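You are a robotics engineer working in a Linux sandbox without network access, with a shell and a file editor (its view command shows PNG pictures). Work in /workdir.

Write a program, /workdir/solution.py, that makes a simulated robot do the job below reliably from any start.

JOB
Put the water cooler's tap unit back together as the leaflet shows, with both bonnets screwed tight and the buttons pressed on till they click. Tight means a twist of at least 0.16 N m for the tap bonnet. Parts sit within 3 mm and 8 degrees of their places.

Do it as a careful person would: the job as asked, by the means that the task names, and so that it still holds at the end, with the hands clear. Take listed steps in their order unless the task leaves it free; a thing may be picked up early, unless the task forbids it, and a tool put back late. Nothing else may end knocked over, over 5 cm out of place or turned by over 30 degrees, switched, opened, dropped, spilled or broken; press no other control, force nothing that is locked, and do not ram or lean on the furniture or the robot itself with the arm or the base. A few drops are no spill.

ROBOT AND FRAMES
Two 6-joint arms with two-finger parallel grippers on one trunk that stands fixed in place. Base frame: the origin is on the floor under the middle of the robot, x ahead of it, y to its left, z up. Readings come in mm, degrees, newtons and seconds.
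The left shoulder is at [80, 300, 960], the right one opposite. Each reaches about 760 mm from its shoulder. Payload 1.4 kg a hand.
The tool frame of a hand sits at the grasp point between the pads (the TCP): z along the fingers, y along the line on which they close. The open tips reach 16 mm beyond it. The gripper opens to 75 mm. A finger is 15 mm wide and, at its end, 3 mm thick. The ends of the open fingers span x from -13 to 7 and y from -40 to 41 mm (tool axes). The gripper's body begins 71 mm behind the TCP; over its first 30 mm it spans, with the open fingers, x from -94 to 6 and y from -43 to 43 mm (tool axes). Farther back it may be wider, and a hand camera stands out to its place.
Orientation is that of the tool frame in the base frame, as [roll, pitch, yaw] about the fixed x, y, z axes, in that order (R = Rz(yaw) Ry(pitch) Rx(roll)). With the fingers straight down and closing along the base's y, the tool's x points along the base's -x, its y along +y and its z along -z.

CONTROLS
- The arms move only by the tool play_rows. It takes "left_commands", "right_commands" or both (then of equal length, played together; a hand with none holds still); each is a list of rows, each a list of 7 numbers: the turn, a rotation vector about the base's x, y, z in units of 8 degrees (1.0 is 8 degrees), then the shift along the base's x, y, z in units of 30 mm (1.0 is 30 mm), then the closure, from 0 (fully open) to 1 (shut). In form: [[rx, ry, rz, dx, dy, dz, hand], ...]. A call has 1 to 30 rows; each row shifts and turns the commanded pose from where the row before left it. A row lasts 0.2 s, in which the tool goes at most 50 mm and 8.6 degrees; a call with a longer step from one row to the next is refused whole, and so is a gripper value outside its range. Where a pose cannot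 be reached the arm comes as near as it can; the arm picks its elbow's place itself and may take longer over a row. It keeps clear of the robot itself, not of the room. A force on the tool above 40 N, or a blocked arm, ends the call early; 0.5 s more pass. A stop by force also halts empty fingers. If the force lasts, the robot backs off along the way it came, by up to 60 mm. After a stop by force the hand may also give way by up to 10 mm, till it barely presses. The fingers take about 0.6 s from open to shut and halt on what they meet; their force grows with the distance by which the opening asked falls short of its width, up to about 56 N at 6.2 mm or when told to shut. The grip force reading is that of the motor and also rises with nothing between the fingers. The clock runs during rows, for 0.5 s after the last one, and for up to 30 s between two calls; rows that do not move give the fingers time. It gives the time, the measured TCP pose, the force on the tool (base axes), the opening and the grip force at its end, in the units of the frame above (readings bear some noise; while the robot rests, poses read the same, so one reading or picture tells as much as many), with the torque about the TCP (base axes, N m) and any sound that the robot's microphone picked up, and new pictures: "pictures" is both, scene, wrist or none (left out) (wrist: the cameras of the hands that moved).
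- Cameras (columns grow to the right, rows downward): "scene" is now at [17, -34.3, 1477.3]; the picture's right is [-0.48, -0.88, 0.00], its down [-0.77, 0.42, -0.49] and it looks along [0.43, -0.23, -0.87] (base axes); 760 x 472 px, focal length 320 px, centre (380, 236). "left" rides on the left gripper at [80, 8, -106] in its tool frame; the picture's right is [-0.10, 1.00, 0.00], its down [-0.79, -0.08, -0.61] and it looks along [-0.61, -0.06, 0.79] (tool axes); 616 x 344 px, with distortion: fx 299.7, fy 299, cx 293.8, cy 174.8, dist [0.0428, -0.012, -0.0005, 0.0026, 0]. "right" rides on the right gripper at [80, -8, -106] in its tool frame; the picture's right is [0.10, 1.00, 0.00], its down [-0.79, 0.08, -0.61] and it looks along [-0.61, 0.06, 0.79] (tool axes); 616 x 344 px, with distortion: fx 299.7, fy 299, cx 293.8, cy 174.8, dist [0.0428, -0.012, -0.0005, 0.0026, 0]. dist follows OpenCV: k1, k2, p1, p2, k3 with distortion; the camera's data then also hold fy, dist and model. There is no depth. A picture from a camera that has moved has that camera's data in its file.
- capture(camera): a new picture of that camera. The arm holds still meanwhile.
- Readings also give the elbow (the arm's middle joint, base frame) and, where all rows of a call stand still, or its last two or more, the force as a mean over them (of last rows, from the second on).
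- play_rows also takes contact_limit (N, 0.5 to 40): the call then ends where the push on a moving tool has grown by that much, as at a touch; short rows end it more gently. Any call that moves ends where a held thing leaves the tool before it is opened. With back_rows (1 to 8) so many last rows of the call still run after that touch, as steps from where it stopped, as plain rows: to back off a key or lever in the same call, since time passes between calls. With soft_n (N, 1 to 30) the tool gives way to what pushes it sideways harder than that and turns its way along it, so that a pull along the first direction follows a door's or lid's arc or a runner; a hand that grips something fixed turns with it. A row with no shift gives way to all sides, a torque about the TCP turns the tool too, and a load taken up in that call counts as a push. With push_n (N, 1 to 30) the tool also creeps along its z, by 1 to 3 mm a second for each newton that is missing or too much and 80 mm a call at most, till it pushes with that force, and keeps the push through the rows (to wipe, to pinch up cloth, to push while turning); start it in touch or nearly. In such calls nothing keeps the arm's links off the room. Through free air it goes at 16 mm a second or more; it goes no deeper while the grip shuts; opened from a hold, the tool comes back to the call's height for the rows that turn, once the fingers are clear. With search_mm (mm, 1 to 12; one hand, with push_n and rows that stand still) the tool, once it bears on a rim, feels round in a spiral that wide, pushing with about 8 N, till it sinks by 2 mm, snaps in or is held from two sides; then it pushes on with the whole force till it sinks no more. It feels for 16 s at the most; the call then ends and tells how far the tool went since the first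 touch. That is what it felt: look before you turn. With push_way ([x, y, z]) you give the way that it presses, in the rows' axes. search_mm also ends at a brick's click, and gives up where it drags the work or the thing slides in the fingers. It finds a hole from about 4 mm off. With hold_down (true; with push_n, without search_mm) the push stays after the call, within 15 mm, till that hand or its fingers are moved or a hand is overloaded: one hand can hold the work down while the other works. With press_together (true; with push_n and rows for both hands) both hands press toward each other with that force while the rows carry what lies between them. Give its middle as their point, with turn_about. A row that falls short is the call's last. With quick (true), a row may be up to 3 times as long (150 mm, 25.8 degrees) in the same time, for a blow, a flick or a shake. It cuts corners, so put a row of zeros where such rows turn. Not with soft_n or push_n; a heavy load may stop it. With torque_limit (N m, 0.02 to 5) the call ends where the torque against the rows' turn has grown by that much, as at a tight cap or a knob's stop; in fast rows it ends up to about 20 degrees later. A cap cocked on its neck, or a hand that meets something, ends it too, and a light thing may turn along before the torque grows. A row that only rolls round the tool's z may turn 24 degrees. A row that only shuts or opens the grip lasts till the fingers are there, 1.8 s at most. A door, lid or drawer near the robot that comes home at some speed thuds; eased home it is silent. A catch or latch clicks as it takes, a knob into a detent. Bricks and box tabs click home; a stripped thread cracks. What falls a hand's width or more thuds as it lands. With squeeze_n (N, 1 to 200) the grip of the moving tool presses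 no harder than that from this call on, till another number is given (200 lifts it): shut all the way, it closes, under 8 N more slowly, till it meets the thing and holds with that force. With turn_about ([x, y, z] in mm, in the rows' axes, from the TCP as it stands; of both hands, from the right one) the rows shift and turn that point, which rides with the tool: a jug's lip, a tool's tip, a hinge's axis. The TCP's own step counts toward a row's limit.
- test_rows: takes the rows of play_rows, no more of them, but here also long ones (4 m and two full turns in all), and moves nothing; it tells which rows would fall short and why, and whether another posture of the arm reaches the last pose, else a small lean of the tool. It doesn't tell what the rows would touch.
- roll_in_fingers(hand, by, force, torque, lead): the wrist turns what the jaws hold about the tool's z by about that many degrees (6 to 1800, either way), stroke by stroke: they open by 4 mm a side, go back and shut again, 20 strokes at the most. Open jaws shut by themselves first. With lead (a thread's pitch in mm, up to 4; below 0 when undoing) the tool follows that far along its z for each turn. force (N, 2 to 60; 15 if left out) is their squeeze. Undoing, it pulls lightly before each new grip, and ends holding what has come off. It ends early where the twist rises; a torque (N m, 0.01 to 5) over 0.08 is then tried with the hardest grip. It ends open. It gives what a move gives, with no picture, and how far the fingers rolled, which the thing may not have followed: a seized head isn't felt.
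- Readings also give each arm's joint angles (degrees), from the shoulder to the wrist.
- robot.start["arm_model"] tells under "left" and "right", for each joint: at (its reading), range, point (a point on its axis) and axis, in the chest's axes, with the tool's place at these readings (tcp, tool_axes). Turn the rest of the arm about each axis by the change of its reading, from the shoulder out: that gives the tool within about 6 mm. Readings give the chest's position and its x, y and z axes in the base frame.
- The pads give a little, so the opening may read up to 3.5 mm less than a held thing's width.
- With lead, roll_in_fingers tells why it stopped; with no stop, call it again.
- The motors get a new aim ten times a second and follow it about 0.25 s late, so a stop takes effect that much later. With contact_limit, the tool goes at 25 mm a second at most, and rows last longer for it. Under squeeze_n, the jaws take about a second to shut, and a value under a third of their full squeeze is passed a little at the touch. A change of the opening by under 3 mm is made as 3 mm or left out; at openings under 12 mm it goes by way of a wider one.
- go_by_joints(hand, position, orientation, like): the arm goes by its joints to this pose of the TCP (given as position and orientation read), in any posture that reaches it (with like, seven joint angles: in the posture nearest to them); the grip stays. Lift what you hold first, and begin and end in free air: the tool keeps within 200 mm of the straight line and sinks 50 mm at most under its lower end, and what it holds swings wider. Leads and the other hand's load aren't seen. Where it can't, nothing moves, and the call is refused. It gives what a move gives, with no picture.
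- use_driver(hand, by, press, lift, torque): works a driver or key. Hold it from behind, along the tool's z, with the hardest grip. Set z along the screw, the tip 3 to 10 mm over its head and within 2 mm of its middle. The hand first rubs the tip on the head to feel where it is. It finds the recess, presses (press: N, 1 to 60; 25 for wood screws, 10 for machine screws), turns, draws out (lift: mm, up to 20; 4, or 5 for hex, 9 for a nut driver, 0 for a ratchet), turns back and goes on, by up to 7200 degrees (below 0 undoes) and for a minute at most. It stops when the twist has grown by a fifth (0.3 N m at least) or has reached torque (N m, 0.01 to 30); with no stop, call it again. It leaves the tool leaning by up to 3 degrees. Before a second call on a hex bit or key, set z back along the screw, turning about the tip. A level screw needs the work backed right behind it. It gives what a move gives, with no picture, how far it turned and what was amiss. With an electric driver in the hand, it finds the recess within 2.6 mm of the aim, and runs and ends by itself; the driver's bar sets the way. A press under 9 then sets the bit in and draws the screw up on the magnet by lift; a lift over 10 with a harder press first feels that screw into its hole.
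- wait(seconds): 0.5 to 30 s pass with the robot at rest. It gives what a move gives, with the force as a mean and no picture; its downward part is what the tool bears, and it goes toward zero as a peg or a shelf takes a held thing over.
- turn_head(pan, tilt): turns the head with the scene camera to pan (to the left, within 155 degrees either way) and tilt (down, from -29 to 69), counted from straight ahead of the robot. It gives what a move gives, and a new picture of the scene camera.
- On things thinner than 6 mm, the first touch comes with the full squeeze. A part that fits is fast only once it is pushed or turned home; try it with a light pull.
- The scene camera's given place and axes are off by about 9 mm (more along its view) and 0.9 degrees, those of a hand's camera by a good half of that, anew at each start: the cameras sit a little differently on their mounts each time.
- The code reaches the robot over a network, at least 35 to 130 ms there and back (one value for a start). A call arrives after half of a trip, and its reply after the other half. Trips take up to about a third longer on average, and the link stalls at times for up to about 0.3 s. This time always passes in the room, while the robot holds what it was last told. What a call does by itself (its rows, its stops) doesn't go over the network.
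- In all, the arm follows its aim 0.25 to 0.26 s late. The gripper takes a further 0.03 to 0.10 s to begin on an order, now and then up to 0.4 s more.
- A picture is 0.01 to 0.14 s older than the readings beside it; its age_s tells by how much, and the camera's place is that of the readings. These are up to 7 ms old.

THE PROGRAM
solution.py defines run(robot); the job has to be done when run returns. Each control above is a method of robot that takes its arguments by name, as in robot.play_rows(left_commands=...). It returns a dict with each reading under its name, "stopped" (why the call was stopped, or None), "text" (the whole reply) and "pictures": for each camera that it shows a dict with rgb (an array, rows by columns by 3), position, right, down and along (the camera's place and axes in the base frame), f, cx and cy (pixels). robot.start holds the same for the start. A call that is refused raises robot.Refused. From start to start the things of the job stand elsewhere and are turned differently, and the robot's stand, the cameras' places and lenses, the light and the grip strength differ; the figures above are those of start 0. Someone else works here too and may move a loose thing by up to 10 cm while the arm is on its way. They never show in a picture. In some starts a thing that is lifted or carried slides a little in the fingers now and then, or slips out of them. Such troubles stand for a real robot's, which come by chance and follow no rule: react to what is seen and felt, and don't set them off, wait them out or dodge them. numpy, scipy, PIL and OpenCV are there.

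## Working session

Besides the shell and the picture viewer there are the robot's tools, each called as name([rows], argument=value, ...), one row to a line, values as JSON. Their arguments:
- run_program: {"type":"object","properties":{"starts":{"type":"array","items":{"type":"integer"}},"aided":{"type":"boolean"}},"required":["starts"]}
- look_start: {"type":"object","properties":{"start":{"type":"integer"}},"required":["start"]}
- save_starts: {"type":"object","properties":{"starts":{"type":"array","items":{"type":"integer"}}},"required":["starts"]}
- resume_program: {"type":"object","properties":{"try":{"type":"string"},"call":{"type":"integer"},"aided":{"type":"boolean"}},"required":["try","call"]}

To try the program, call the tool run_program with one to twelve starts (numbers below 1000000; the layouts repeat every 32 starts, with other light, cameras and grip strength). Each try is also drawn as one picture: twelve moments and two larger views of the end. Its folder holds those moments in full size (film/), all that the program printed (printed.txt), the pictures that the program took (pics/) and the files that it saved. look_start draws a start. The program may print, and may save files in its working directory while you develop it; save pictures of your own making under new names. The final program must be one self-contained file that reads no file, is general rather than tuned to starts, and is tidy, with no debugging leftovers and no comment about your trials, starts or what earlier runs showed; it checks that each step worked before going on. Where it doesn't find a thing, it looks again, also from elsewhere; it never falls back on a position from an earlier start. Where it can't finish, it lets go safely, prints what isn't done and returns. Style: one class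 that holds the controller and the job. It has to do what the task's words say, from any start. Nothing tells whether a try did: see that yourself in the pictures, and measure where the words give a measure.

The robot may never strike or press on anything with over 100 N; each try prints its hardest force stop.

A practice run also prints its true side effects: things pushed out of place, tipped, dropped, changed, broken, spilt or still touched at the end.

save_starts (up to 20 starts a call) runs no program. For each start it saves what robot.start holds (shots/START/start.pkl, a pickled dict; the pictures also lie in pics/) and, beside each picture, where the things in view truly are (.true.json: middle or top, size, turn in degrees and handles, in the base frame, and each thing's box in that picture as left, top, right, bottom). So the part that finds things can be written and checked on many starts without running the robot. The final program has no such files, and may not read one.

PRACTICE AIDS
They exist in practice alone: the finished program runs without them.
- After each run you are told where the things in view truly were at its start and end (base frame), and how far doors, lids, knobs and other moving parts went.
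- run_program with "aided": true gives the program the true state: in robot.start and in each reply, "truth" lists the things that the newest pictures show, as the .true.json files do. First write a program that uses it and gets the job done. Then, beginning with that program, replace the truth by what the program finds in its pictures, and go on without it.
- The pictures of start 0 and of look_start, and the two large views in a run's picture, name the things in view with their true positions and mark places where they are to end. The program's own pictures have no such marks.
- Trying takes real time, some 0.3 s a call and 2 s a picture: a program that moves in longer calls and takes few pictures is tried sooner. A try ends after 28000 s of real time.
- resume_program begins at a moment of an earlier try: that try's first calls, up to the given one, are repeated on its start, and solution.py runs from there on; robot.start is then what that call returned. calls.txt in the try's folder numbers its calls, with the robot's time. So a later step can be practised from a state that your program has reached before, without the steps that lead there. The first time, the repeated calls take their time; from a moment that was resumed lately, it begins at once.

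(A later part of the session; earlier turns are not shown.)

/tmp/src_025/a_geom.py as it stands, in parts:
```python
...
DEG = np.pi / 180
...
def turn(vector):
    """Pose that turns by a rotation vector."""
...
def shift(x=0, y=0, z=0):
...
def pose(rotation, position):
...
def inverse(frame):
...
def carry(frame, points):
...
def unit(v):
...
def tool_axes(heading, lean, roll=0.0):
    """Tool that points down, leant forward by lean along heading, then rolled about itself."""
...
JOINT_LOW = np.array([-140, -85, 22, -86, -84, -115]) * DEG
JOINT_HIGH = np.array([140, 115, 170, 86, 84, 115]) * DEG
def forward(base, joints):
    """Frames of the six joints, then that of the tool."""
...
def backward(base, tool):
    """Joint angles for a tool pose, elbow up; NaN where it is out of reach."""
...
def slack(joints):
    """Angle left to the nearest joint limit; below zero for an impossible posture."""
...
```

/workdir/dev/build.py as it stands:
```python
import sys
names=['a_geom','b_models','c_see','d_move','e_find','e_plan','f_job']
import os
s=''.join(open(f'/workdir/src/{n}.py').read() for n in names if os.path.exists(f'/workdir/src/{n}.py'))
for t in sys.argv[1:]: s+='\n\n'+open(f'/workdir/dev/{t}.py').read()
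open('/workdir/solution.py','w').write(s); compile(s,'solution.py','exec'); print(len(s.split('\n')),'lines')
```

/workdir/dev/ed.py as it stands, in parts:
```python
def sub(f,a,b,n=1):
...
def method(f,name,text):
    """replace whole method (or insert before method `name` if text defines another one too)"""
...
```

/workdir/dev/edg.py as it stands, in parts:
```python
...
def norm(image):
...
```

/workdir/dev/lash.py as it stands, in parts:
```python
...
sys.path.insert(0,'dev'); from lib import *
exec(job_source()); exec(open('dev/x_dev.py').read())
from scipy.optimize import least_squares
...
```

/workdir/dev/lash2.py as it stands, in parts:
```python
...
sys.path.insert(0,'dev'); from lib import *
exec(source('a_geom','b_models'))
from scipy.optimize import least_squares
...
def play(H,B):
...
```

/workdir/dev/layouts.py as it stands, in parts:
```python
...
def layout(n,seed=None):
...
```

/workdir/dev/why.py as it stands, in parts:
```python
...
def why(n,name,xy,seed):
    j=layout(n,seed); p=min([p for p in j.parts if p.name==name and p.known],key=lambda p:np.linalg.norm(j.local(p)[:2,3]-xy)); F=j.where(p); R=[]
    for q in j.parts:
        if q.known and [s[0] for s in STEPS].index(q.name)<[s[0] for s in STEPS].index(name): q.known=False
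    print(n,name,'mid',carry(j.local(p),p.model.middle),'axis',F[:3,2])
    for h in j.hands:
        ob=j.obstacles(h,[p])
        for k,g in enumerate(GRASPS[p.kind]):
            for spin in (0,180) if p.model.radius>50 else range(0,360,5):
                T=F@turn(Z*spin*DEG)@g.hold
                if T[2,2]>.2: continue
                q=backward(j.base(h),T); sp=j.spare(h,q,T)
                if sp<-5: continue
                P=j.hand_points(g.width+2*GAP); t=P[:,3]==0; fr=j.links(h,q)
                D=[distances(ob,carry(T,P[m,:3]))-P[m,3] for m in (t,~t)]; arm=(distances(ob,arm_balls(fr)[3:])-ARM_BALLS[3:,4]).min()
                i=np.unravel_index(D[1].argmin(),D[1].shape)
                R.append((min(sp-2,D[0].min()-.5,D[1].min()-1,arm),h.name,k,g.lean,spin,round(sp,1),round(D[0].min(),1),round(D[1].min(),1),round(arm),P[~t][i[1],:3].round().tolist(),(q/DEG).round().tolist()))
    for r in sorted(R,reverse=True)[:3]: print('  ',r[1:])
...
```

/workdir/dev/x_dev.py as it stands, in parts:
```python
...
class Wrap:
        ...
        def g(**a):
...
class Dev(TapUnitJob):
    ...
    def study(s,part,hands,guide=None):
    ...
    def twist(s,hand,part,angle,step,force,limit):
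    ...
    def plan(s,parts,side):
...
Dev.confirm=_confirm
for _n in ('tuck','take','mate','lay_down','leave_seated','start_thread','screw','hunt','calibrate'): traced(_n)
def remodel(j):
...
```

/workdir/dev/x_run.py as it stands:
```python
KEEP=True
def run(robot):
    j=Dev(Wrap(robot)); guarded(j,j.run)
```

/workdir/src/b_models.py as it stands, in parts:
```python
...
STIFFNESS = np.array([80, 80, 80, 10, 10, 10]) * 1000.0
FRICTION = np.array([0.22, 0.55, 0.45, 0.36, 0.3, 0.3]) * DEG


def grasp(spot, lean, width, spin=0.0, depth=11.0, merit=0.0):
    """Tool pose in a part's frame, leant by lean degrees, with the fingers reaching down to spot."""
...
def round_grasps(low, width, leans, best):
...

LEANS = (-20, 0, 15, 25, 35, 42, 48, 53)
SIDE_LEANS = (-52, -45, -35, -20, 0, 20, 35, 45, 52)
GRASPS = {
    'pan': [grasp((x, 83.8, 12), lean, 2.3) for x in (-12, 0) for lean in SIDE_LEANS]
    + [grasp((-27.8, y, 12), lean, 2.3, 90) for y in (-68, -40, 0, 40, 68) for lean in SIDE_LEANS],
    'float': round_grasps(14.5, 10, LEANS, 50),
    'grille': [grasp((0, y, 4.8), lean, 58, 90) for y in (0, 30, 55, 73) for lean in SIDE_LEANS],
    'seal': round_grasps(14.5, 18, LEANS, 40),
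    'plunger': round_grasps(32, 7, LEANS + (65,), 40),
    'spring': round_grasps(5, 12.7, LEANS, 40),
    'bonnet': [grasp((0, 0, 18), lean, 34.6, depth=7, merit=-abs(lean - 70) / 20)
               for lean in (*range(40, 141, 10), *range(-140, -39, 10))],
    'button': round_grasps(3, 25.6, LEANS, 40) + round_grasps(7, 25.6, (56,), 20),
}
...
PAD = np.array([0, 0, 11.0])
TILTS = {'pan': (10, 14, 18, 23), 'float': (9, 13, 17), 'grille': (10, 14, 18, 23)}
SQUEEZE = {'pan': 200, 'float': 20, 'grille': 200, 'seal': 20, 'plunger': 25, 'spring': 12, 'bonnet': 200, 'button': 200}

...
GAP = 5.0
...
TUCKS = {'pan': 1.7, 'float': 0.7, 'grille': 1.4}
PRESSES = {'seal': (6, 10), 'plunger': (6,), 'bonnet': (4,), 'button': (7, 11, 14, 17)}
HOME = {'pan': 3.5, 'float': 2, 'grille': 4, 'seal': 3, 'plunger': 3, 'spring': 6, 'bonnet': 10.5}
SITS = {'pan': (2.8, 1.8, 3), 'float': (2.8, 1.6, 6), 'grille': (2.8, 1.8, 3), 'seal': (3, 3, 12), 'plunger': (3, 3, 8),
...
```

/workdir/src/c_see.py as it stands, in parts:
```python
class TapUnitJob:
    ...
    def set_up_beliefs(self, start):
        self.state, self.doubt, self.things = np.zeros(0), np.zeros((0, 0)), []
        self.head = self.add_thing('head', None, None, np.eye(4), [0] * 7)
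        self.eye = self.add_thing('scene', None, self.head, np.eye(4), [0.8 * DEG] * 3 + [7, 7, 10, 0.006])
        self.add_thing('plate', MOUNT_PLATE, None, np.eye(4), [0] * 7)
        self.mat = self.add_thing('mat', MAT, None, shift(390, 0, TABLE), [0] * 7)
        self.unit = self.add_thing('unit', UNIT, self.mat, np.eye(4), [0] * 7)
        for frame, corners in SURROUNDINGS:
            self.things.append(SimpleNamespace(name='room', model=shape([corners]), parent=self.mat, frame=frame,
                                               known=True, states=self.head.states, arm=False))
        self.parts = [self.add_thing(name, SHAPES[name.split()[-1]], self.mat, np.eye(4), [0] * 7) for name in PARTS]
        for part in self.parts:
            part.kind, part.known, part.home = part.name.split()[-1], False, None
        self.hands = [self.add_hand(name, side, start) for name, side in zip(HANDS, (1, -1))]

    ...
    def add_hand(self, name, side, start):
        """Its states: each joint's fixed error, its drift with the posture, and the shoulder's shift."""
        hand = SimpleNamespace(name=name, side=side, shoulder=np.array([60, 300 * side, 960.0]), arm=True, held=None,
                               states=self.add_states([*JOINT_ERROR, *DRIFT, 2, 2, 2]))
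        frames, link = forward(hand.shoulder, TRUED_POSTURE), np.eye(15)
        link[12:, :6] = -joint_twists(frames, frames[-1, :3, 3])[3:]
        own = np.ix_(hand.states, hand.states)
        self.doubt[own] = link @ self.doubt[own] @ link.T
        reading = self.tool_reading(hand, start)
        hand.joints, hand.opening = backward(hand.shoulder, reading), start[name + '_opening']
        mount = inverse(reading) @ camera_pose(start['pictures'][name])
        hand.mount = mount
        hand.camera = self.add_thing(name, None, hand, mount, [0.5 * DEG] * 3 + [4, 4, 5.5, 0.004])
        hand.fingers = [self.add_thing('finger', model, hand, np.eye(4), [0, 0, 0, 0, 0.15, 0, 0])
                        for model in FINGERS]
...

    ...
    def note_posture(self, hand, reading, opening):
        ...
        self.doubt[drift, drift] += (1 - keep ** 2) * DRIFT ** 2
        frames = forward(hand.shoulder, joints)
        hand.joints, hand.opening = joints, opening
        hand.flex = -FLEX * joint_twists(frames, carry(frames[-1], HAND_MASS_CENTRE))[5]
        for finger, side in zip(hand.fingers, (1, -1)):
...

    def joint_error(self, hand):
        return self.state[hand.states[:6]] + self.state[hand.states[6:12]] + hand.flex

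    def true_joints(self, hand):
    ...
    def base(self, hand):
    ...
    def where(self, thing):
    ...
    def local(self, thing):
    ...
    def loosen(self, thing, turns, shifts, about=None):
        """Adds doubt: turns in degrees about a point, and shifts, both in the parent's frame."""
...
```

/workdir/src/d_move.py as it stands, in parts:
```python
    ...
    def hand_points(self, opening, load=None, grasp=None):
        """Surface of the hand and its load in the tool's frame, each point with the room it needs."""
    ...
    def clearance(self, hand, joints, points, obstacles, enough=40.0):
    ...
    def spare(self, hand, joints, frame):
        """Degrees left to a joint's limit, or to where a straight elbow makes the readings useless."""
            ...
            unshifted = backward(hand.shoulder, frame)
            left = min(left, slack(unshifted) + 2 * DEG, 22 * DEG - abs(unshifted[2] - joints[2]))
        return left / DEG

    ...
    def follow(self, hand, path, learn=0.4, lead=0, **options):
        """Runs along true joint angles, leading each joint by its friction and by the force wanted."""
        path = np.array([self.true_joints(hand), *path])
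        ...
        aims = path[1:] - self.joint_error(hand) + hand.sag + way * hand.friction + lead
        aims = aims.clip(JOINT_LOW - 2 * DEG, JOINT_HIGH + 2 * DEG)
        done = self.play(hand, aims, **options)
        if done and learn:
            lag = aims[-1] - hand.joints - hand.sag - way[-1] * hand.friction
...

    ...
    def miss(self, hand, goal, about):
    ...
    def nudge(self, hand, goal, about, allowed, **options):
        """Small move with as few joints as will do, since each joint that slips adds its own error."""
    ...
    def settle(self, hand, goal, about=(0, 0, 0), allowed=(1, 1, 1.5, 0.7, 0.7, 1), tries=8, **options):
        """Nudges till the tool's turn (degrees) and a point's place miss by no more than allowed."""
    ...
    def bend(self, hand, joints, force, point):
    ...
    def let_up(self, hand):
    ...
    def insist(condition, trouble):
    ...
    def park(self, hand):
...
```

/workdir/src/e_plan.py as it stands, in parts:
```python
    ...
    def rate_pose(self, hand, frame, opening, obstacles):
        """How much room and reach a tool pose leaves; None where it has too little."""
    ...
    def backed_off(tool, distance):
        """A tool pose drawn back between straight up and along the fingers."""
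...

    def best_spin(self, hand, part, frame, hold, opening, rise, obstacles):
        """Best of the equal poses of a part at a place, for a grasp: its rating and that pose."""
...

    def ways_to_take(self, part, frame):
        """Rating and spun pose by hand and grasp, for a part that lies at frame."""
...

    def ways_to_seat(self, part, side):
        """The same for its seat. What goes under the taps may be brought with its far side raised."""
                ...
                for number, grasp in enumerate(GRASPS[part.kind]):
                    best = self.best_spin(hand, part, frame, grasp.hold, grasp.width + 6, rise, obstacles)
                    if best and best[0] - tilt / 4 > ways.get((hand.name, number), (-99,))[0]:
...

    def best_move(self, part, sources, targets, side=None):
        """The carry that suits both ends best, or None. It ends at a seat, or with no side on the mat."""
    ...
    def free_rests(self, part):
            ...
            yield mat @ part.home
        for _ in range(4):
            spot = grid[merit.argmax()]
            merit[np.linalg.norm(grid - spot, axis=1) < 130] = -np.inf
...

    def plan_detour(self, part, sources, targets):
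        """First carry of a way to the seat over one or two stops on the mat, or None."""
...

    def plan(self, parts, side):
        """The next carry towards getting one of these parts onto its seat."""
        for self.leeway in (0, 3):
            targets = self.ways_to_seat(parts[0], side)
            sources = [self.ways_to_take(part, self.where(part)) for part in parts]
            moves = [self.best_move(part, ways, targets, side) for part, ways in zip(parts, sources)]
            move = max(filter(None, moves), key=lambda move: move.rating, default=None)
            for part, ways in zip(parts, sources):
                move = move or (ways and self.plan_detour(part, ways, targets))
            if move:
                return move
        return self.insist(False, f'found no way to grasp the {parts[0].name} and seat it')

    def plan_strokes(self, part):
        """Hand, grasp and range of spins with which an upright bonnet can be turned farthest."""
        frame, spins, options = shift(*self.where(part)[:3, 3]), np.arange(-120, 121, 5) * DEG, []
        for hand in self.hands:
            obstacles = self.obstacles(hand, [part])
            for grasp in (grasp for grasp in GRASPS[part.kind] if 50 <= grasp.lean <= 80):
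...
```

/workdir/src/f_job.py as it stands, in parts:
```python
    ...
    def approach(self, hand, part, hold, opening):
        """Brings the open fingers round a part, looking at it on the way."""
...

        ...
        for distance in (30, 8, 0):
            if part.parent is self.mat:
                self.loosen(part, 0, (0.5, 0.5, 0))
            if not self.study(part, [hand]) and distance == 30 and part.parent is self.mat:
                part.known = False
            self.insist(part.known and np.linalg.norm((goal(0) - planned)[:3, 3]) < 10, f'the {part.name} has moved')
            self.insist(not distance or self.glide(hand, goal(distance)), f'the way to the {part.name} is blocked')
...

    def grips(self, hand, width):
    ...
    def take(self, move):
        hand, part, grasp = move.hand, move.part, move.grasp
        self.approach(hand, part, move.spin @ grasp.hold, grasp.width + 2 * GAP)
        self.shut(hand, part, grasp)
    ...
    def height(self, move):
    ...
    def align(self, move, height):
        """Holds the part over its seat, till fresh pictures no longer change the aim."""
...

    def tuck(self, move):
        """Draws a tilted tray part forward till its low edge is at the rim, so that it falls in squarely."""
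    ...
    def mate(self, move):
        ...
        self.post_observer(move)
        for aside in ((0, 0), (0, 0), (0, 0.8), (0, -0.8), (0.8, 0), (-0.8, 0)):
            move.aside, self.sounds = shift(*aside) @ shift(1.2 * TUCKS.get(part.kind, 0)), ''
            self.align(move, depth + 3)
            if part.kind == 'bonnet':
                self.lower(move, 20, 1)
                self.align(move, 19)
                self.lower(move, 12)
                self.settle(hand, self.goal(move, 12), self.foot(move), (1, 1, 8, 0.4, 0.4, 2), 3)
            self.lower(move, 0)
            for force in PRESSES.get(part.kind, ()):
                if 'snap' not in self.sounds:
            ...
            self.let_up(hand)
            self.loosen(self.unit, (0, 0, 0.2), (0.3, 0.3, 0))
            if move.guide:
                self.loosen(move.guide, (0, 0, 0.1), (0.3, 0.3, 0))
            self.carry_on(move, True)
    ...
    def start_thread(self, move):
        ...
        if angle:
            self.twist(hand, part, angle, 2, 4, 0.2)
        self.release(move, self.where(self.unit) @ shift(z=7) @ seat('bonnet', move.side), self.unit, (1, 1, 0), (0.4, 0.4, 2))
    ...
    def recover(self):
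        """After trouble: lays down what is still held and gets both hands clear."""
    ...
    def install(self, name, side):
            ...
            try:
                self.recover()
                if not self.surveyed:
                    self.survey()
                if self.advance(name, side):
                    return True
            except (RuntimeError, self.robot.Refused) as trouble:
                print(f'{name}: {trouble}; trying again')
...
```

View /tmp/a.png

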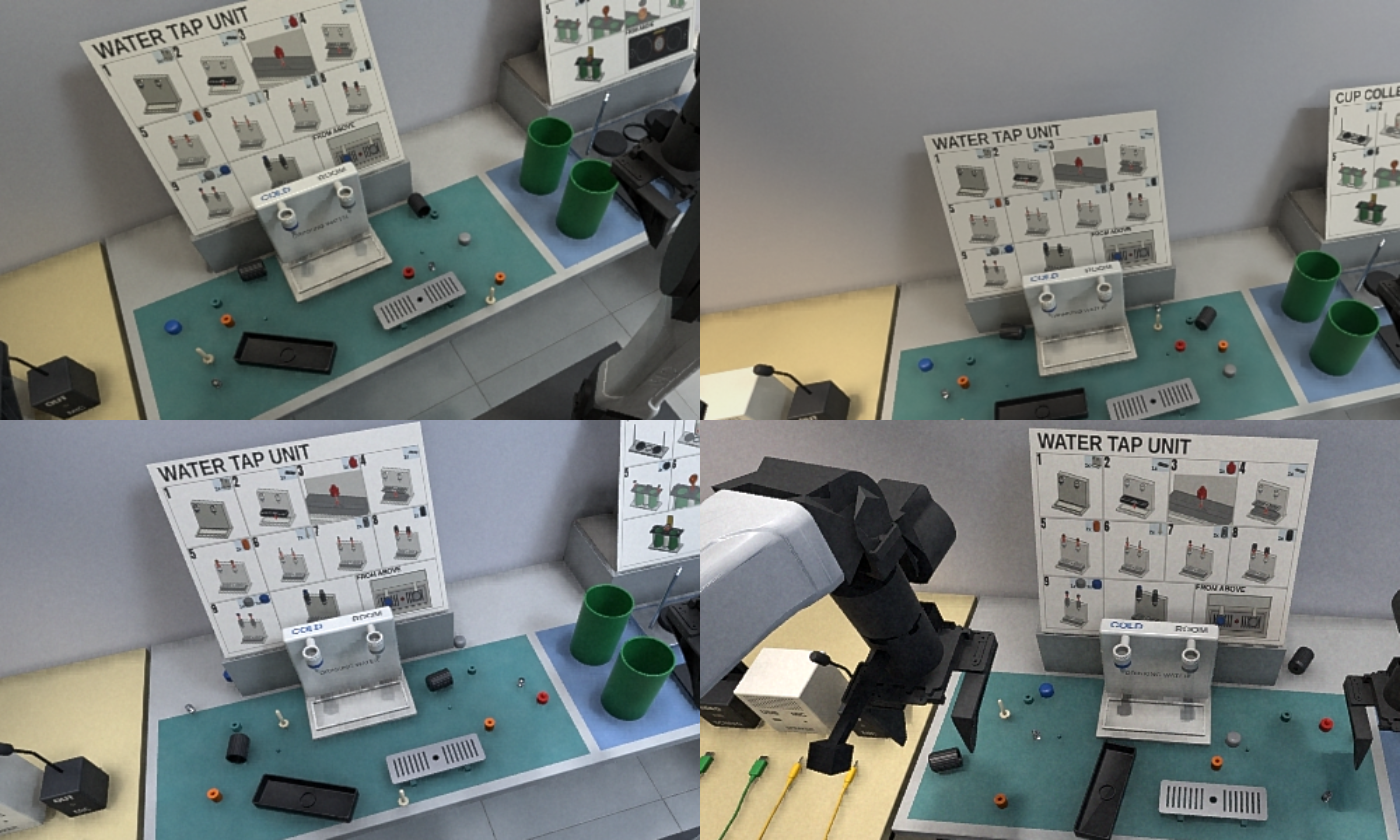

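```bash
cd /workdir && export OMP_NUM_THREADS=1 OPENBLAS_NUM_THREADS=1 && cp -r src /tmp/src_026 && cat dev/ed.py && python3 - <<'EOF'
import sys; sys.path.insert(0,'dev'); from ed import *
# backlash
sub('b_models',"FRICTION = np.array([0.22, 0.55, 0.45, 0.36, 0.3, 0.3]) * DEG\n","FRICTION = np.array([0.22, 0.55, 0.45, 0.36, 0.3, 0.3]) * DEG\n# Free play to either side, which the arm's weight takes up in all but the first joint.\nBACKLASH = np.array([0.135, 0.03, 0, 0, 0, 0]) * DEG\n")
sub('c_see',"""        hand.joints, hand.opening = backward(hand.shoulder, reading), start[name + '_opening']""","""        hand.joints, hand.opening, hand.lash = backward(hand.shoulder, reading), start[name + '_opening'], 0""")
sub('c_see',"""        frames = forward(hand.shoulder, joints)
        hand.joints, hand.opening = joints, opening""","""        frames = forward(hand.shoulder, joints)
        hand.lash = (hand.lash + hand.joints - joints).clip(-BACKLASH, BACKLASH)
        hand.joints, hand.opening = joints, opening""")
sub('c_see',"self.state[hand.states[6:12]] + hand.flex","self.state[hand.states[6:12]] + hand.flex + hand.lash")
sub('d_move',"""leading each joint by its friction and by the force wanted.""","""leading each joint by its friction, its play and the force wanted.""")
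sub('d_move',"""        aims = aims.clip(JOINT_LOW - 2 * DEG, JOINT_HIGH + 2 * DEG)
        done = self.play(hand, aims, **options)
""","""        aims = (aims + way * BACKLASH + np.abs(way) * hand.lash).clip(JOINT_LOW - 2 * DEG, JOINT_HIGH + 2 * DEG)
        done, last = self.play(hand, aims, **options), steps[-3:].sum(0)
        if done:
            hand.lash = np.where(np.abs(last) > 0.8 * DEG, -np.sign(last) * BACKLASH, hand.lash)
""")
sub('d_move',"""            left = min(left, slack(unshifted) + 2 * DEG, 22 * DEG - abs(unshifted[2] - joints[2]))""","""            straighter, other = sorted((unshifted[2], joints[2]))
            left = min(left, slack(unshifted) + 2 * DEG, 15 * DEG + 1.3 * straighter - other)""")
# grasps
sub('b_models',"""LEANS = (-20,""","""def crosswise_grasps(height, width, leans):
    \"\"\"Grasps with the pads on a round part's axis, by which it can be taken when it lies.\"\"\"
    return [SimpleNamespace(hold=shift(z=height) @ tool_axes(0, lean * DEG) @ shift(z=-11), width=width, lean=lean, merit=-4)
            for lean in leans]


def endwise_grasps(length):
    \"\"\"Grasps of a lying part by its two ends.\"\"\"
    return [SimpleNamespace(hold=shift(z=length / 2) @ turn(X * side * np.pi / 2) @ shift(z=-8), width=length, lean=0, merit=-4)
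            for side in (1, -1)]


FALLEN_LEANS = (65, 90, 115, 140, -50, -70, -90, -115)
LEANS = (-20,""")
sub('b_models',"round_grasps(14.5, 10, LEANS, 50),","round_grasps(14.5, 10, LEANS, 50),")
sub('b_models',"round_grasps(14.5, 18, LEANS, 40),","round_grasps(14.5, 18, LEANS, 40) + crosswise_grasps(18, 18, FALLEN_LEANS),")
sub('b_models',"round_grasps(32, 7, LEANS + (65,), 40),","round_grasps(32, 7, LEANS + (65,), 40) + crosswise_grasps(30, 7, FALLEN_LEANS),")
sub('b_models',"round_grasps(5, 12.7, LEANS, 40),","round_grasps(6, 12.7, LEANS, 40) + crosswise_grasps(11, 12.7, FALLEN_LEANS),")
sub('b_models',"*range(-140, -39, 10))],","*range(-140, -39, 10))] + endwise_grasps(46),")
sub('b_models',"round_grasps(7, 25.6, (56,), 20),","round_grasps(7, 25.6, (56,), 20) + crosswise_grasps(8, 25.6, FALLEN_LEANS),")
method('e_plan','best_spin','''    def best_spin(self, hand, poses, hold, opening, rise, obstacles, twist=0):
        """Best of a part's poses for a grasp, with room to come, go and twist: its rating and that pose."""
        rated = [(self.rate_pose(hand, frame @ hold, opening, obstacles), frame) for frame in poses if (frame @ hold)[2, 2] < 0.2]
        for rating, frame in sorted((entry for entry in rated if entry[0] is not None), key=lambda entry: -entry[0]):
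            tool = frame @ hold
            steps = shift(z=rise) @ tool, self.backed_off(tool, 20), self.backed_off(tool, 50), frame @ turn(-Z * twist) @ hold
            if all(self.rate_pose(hand, step, opening, obstacles) is not None for step in steps):
                return rating, frame
        return None

    @staticmethod
    def equal_poses(part, frame):
        return [frame @ turn(Z * spin * DEG) for spin in range(0, 360, 180 if part.model.radius > 50 else 10)]
''')
method('e_plan','ways_to_take','''    def ways_to_take(self, part, frame, bank=0):
        """Rating and spun pose by hand and grasp, for a part that lies at frame.

        With bank, the hand may come tipped sideways; the part rights itself between the closing pads.
        """
        ways = {}
        for hand in self.hands:
            obstacles = self.obstacles(hand, [part])
            for number, grasp in enumerate(GRASPS[part.kind]):
                poses, pad = self.equal_poses(part, frame), shift(*carry(grasp.hold, PAD))
                if bank:
                    axis = np.cross(grasp.hold[:3, 1], Z) * bank * DEG
                    poses += [spun @ pad @ turn(side * axis) @ inverse(pad) for spun in poses for side in (1, -1)]
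                best = self.best_spin(hand, poses, grasp.hold, grasp.width + 2 * self.gap(), 15, obstacles)
                if best:
                    ways[hand.name, number] = best
        return ways

    def gap(self):
        return GAP - self.leeway / 3
''')
sub('e_plan',"""                    best = self.best_spin(hand, part, frame, grasp.hold, grasp.width + 6, rise, obstacles)""","""                    best = self.best_spin(hand, self.equal_poses(part, frame), grasp.hold, grasp.width + 6, rise, obstacles,
                                          20 * DEG * (part.kind == 'bonnet'))""")
sub('e_plan',"""        for self.leeway in (0, 3):
            targets = self.ways_to_seat(parts[0], side)
            sources = [self.ways_to_take(part, self.where(part)) for part in parts]""","""        bank = BANKS.get(parts[0].kind, 0)
        for self.leeway, bank in ((0, 0), (0, bank), (3, bank)):
            targets = self.ways_to_seat(parts[0], side)
            sources = [self.ways_to_take(part, self.where(part), bank) for part in parts]""")
sub('b_models',"SQUEEZE = {","BANKS = {'float': 10, 'grille': 3.5, 'seal': 10, 'plunger': 8, 'spring': 10, 'button': 12}\nSQUEEZE = {")
sub('f_job',"self.approach(hand, part, move.spin @ grasp.hold, grasp.width + 2 * GAP)","self.approach(hand, part, move.spin @ grasp.hold, grasp.width + 2 * self.gap())")
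EOF
(python3 dev/layouts.py 0,2,10 0 > /tmp/l1.txt 2>&1 & python3 dev/layouts.py 4,15,22,8 0 > /tmp/l2.txt 2>&1; wait); cat /tmp/l1.txt /tmp/l2.txt
```

```text
def sub(f,a,b,n=1):
    p='/workdir/'+(f if '/' in f else 'src/'+f)+'.py'; s=open(p).read()
    assert s.count(a)>=1,('NOT FOUND',f,a[:70]); assert n==0 or s.count(a)==n,('COUNT',s.count(a),f,a[:70])
    open(p,'w').write(s.replace(a,b))
def method(f,name,text):
    """replace whole method (or insert before method `name` if text defines another one too)"""
    import re
    p='/workdir/'+(f if '/' in f else 'src/'+f)+'.py'; s=open(p).read()
    m=re.search(r'(    @staticmethod\n)?    def %s\(.*?(?=\n\n    def |\n\n    @|\n\n    # ---|\Z)'%name,s,re.S); assert m,name
    open(p,'w').write(s[:m.start()]+text.strip('\n')+('\n' if m.end()==len(s) else '')+s[m.end():])
0 [ 594. -120.] bonn:D bonn:NONE[[56.0, 129.0]] blue:D 12s
2 [592. -20.] bonn:D bonn:NONE[[82.0, 167.0]] 10s
10 [394. -20.] gril:L bonn:D grey:absent 23s
4 [594. -20.] blue:L 11s
15 [544.  30.] bonn:LD 20s
22 [394. -20.] floa:(4) 14s
8 [494. -20.] 14s
```

```bash
cd /workdir && export OMP_NUM_THREADS=1 OPENBLAS_NUM_THREADS=1 && sed -i 's/^why(0.*/why(0,"bonnet",(56,129),0); why(2,"bonnet",(82,167),2)/; s/for k,g in enumerate(GRASPS\[p.kind\]):/for k,g in list(enumerate(GRASPS[p.kind]))[-2:]:/; s/if sp<-5/if sp<-25/' dev/why.py && python3 dev/why.py; grep -A22 "^== 0" all_starts.txt | grep -E "bonnet|unit"; grep -A22 "^== 2$" all_starts.txt | grep -E "bonnet|unit"
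```

```text
0 bonnet mid [ 58.5 152.   17. ] axis [0.1 1.  0. ]
   ('left', 22, 0, 215, 4.7, 7.3, 2.7, 48, [-94.0, -54.0, -60.0], [-27.0, 78.0, 44.0, 5.0, -17.0, -13.0])
   ('right', 22, 0, 215, 3.0, 7.3, 2.7, 58, [-94.0, -54.0, -60.0], [37.0, 86.0, 25.0, 22.0, 34.0, 28.0])
   ('right', 22, 0, 210, 18.6, 7.6, -6.9, 71, [98.0, -21.0, -118.0], [37.0, 80.0, 41.0, 7.0, 36.0, 25.0])
2 bonnet mid [ 74.5 145.   17. ] axis [-0.3 -0.9  0. ]
   ('left', 23, 0, 145, 33.7, 7.3, -1.3, 57, [-94.0, -54.0, -60.0], [-18.0, 59.0, 84.0, -19.0, 1.0, 1.0])
   ('left', 23, 0, 140, 31.1, 7.1, -4.6, 48, [-94.0, -54.0, -60.0], [-18.0, 60.0, 78.0, -8.0, 1.0, 1.0])
   ('left', 23, 0, 135, 27.8, 7.0, -6.8, 41, [-89.0, -54.0, -60.0], [-18.0, 62.0, 70.0, 2.0, 1.0, 1.0])
   tap bonnet [651.0, -333.0, 757.0] [35.0, 35.0, 46.0] -178.0 90 [740.0, 775.0] {}
   tap bonnet [652.0, 32.0, 757.0] [35.0, 35.0, 46.0] -96.0 90 [740.0, 775.0] {}
   cooler tap unit [510.0, 80.0, 829.0] [200.0, 130.0, 178.0] -90.0 0 [740.0, 918.0] {}
   tap bonnet [415.0, -88.0, 757.0] [35.0, 35.0, 46.0] -22.0 90 [740.0, 775.0] {}
   tap bonnet [447.0, 223.0, 757.0] [35.0, 35.0, 46.0] -24.0 90 [740.0, 775.0] {}
```

```bash
cd /workdir && export OMP_NUM_THREADS=1 OPENBLAS_NUM_THREADS=1 && python3 - <<'EOF'
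import sys; sys.path.insert(0,'dev'); from ed import *
sub('e_plan',"""                poses, pad = self.equal_poses(part, frame), shift(*carry(grasp.hold, PAD))
                if bank:
                    axis = np.cross(grasp.hold[:3, 1], Z) * bank * DEG
                    poses += [spun @ pad @ turn(side * axis) @ inverse(pad) for spun in poses for side in (1, -1)]
""","""                poses = self.equal_poses(part, frame)
                for spun, angle in product(poses, (bank, -bank) if bank else ()):
                    pad, axis = carry(spun @ grasp.hold, PAD), unit(np.cross((spun @ grasp.hold)[:3, 1], Z))
                    poses.append(shift(*pad) @ turn(axis * angle * DEG) @ shift(*-pad) @ spun)
""")
sub('b_models',"'spring': 10, 'button': 12}","'spring': 10, 'bonnet': 8, 'button': 12}")
method('e_plan','plan','''    def plan(self, parts, side):
        """The next carry towards getting one of these parts onto its seat; a tight one only for want of better."""
        bank, options = BANKS.get(parts[0].kind, 0), []
        for self.leeway, bank, penalty in ((0, 0, 0), (0, bank, 2), (3, bank, 7)):
            targets = self.ways_to_seat(parts[0], side)
            sources = [self.ways_to_take(part, self.where(part), bank) for part in parts]
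            moves = [self.best_move(part, ways, targets, side) for part, ways in zip(parts, sources)]
            move = max(filter(None, moves), key=lambda move: move.rating, default=None)
            for part, ways in zip(parts, sources):
                move = move or (ways and self.plan_detour(part, ways, targets))
            if move:
                options.append((move.rating - penalty, self.leeway, move))
                if move.rating > 9:
                    break
        self.insist(options, f'found no way to grasp the {parts[0].name} and seat it')
        _, self.leeway, move = max(options, key=lambda option: option[0])
        return move
''')
EOF
(python3 dev/layouts.py 0,22 0 > /tmp/l1.txt 2>&1 & python3 dev/layouts.py 2,15 0 > /tmp/l2.txt 2>&1; wait); cat /tmp/l1.txt /tmp/l2.txt
```

```text
0 [ 594. -120.] bonn:D bonn:NONE[[56.0, 129.0]] blue:D 14s
22 [394. -20.] 16s
2 [592. -20.] bonn:D bonn:LD 18s
15 [544.  30.] bonn:D 21s
```

```bash
cd /workdir && export OMP_NUM_THREADS=1 OPENBLAS_NUM_THREADS=1 && cat > /tmp/t.py <<'EOF'
src=open('/workdir/dev/layouts.py').read().split("if __name__")[0]; exec(src)
j=layout(0,0); p=min([p for p in j.parts if p.name=='bonnet'],key=lambda p:np.linalg.norm(j.local(p)[:2,3]-(56,129)))
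for q in j.parts:
    if q is not p and q.kind!='button': q.known=False
for j.leeway in (0,3):
    W=j.ways_to_take(p,j.where(p),8); print({k:round(v[0],1) for k,v in W.items()})
h=j.hands[0]; ob=j.obstacles(h,[p]); g=GRASPS['bonnet'][22]
for spin in (205,210,215,220,225):
    T=j.where(p)@turn(Z*spin*DEG)@g.hold; out=[]
    for S in (T,shift(z=15)@T,j.backed_off(T,20),j.backed_off(T,50)):
        q=backward(j.base(h),S); P=j.hand_points(54); t=P[:,3]==0
        out.append(np.round([j.spare(h,q,S),j.clearance(h,q,P[t],ob) if j.spare(h,q,S)>-50 else 0,j.clearance(h,q,P[~t],ob) if j.spare(h,q,S)>-50 else 0],1))
    print(spin,np.arccos(-T[2,2])/DEG,*out)
print(j.joint_error(h)/DEG,j.base(h))
EOF
python3 /tmp/t.py
```

```text
{}
{}
205 65.00000000000001 [ 15.2   8.  -20.6] [15.7 23.  -5.6] [18.5 24.8 -3.7] [22.4 31.5 21.6]
210 59.99999999999999 [11.2  7.6 -6.9] [11.6 22.6  6.4] [15.  24.9 10.5] [19.1 30.6 25.9]
215 54.99999999999999 [4.7 7.3 3.7] [ 5.1 22.3  3.7] [ 9.5 25.   5.8] [14.4 29.8 16. ]
220 50.00000000000001 [-11.5   7.1   2.6] [-11.2  22.1   2.6] [-0.6 25.2  3.5] [ 6.9 29.1  8.5]
225 45.00000000000001 [-57.3   0.    0. ] [-57.3   0.    0. ] [-57.3   0.    0. ] [-14.3  28.6   5.7]
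[-0.  -0.5 -0.3 -8.3  4.5  2.9] [ 23.  310.2 962.8]
```

```bash
cd /workdir && export OMP_NUM_THREADS=1 OPENBLAS_NUM_THREADS=1 && python3 - <<'EOF'
import sys; sys.path.insert(0,'dev'); from ed import *
sub('b_models',"""    return [SimpleNamespace(hold=shift(z=length / 2) @ turn(X * side * np.pi / 2) @ shift(z=-8), width=length, lean=0, merit=-4)
            for side in (1, -1)]""","""    return [SimpleNamespace(hold=shift(z=length / 2) @ turn(X * side * np.pi / 2) @ shift(z=-depth), width=length, lean=0,
                            merit=-depth / 2) for side in (1, -1) for depth in (8, 15)]""")
method('e_plan','equal_poses','''    def equal_poses(self, part, frame):
        step = 180 if part.model.radius > 50 else 5 if self.leeway else 10
        return [frame @ turn(Z * spin * DEG) for spin in range(0, 360, step)]
''')
# feel
sub('f_job',"    def tuck(self, move):",'''    def feel(self, move):
        """Slides a part that stays on a rim round its aim with a light push. Returns whether it sank in."""
        hand, foot, rim = move.hand, self.foot(move), self.height(move)
        across = self.where(hand)[:3, 1] * [1, 1, 0]
        for along, aside in FEELS:
            goal = shift(*along * np.cross(across, Z) + aside * across) @ self.goal(move, self.height(move))
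            push = self.bend(hand, self.true_joints(hand), 4 if move.part.kind == 'bonnet' else 2.5, foot)
            self.nudge(hand, goal, foot, self.allowance(move, 0.5), learn=0, lead=push)
            self.insist(self.grips(hand, move.grasp.width), f'the {move.part.name} slipped out')
            if self.height(move) < rim - 2.3:
                move.aside = shift(*-self.miss(hand, self.goal(move, 0), foot)[3:5] / 2) @ move.aside
                return True
        self.let_up(hand)
        return False

    def insert(self, move):
        """Lowers a part till it has entered its seat, feeling for the way in wherever it catches."""
        for _ in range(3):
            self.lower(move, 0)
            if self.height(move) < ENTERED[move.part.kind] or not self.feel(move):
                break
        return self.height(move) < ENTERED[move.part.kind]

    def tuck(self, move):''')
method('f_job','lower','''    @staticmethod
    def allowance(move, play):
        return 2, 2, 0.5 if move.part.model.radius > 50 else 8, play, play, 1.2

    def lower(self, move, height, play=0.5):
        """Sinks the part in short steps, which keeps the push light, till it is at height or sinks no more."""
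        stalls = 0
        while stalls < 2 and self.height(move) > height + 0.6:
            before = self.height(move)
            goal = self.goal(move, max(before - 4.5, height - 1 - stalls))
            self.nudge(move.hand, goal, self.foot(move), self.allowance(move, play), learn=0)
            self.insist(self.grips(move.hand, move.grasp.width), f'the {move.part.name} slipped out')
            stalls = stalls + 1 if self.height(move) > before - 0.7 else 0
''')
sub('f_job',"""                self.lower(move, 20, 1)
                self.align(move, 19)
                self.lower(move, 12)
                self.settle(hand, self.goal(move, 12), self.foot(move), (1, 1, 8, 0.4, 0.4, 2), 3)
            self.lower(move, 0)
            for force in PRESSES.get(part.kind, ()):""","""                self.lower(move, 22, 1)
                self.align(move, 20)
            for force in PRESSES.get(part.kind, ()) if self.insert(move) else ():""")
sub('f_job',"for aside in ((0, 0), (0, 0), (0, 0.8), (0, -0.8), (0.8, 0), (-0.8, 0)):\n            move.aside, self.sounds = shift(*aside) @ shift(1.2 * TUCKS.get(part.kind, 0)), ''",
 "for _ in range(4):\n            move.aside, self.sounds = shift(1.2 * TUCKS.get(part.kind, 0)), ''")
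sub('f_job',"""            self.loosen(self.unit, (0, 0, 0.2), (0.3, 0.3, 0))
            if move.guide:""","""            self.loosen(self.unit, (0, 0, 0.2), (0.3, 0.3, 0))
            self.doubt[hand.states[6:12], hand.states[6:12]] += BACKLASH ** 2
            if move.guide:""")
sub('b_models',"HOME = {'pan': 3.5, 'float': 2, 'grille': 4, 'seal': 3, 'plunger': 3, 'spring': 6, 'bonnet': 10.5}",
"""ENTERED = {'pan': 2.8, 'float': 1.6, 'grille': 3, 'seal': 10.6, 'plunger': 8, 'spring': 3, 'bonnet': 5.6, 'button': 4}
FEELS = [(0, 0), (-1.5, 0), (0, 1.3), (1.5, 0), (0, -1.3), (-3, 0), (-1.5, 1.8), (1.5, 1.8), (3, 0), (1.5, -1.8), (-1.5, -1.8), (0, 0)]
HOME = {'pan': 3.5, 'float': 2, 'grille': 4, 'seal': 3, 'plunger': 3, 'spring': 6, 'bonnet': 7.7}""")
sub('f_job',"self.twist(hand, part, angle, 2, 4, 0.2)","self.twist(hand, part, angle, 2, 5, 0.2)")
sub('f_job',"""            if not self.study(part, [hand]) and distance == 30 and part.parent is self.mat:
                part.known = False
""","""            if not self.study(part, [hand]) and part.parent is self.mat:
                part.known, doubted, part.doubted = distance < 30, part.doubted, True
                self.insist(doubted, f'the {part.name} has moved')
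""")
sub('c_see',"part.kind, part.known, part.home = part.name.split()[-1], False, None","part.kind, part.known, part.doubted, part.home = part.name.split()[-1], False, False, None")
sub('f_job',"""        if part.parent is self.mat:
            part.home = self.local(part)""","""        if part.parent is self.mat:
            part.home, part.doubted = self.local(part), False""")
sub('f_job',"""        self.recover()
        for hand in self.hands:
            self.park(hand)""","""        try:
            self.recover()
            for hand in self.hands:
                self.park(hand)
        except (RuntimeError, self.robot.Refused) as trouble:
            print(f'At the end: {trouble}')""")
sub('dev/x_dev',"for _n in ('tuck',","for _n in ('feel','tuck',")
EOF
(python3 dev/layouts.py 0 0 > /tmp/l1.txt 2>&1 & python3 dev/layouts.py 2 0 > /tmp/l2.txt 2>&1; wait); cat /tmp/l1.txt /tmp/l2.txt; sed -i 's/^KEEP=True/KEEP=False/' dev/x_run.py; df -h /workdir | tail -1; du -sh runs; python3 dev/build.py x_dev x_run
```

```text
0 [ 594. -120.] bonn:D bonn:(11)D blue:D 17s
2 [592. -20.] bonn:D bonn:D 17s
/dev/vda        252G  6.7G   75G   9% /
5.1G	runs
2038 lines
```

```bash
cd /workdir && sed -i 's/^KEEP=False/KEEP=True/' dev/x_run.py && python3 dev/build.py x_dev x_run && rm -f runs/02[345]*/v*.pkl && rm -rf runs/*/pics.bak
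```

```text
2038 lines
```

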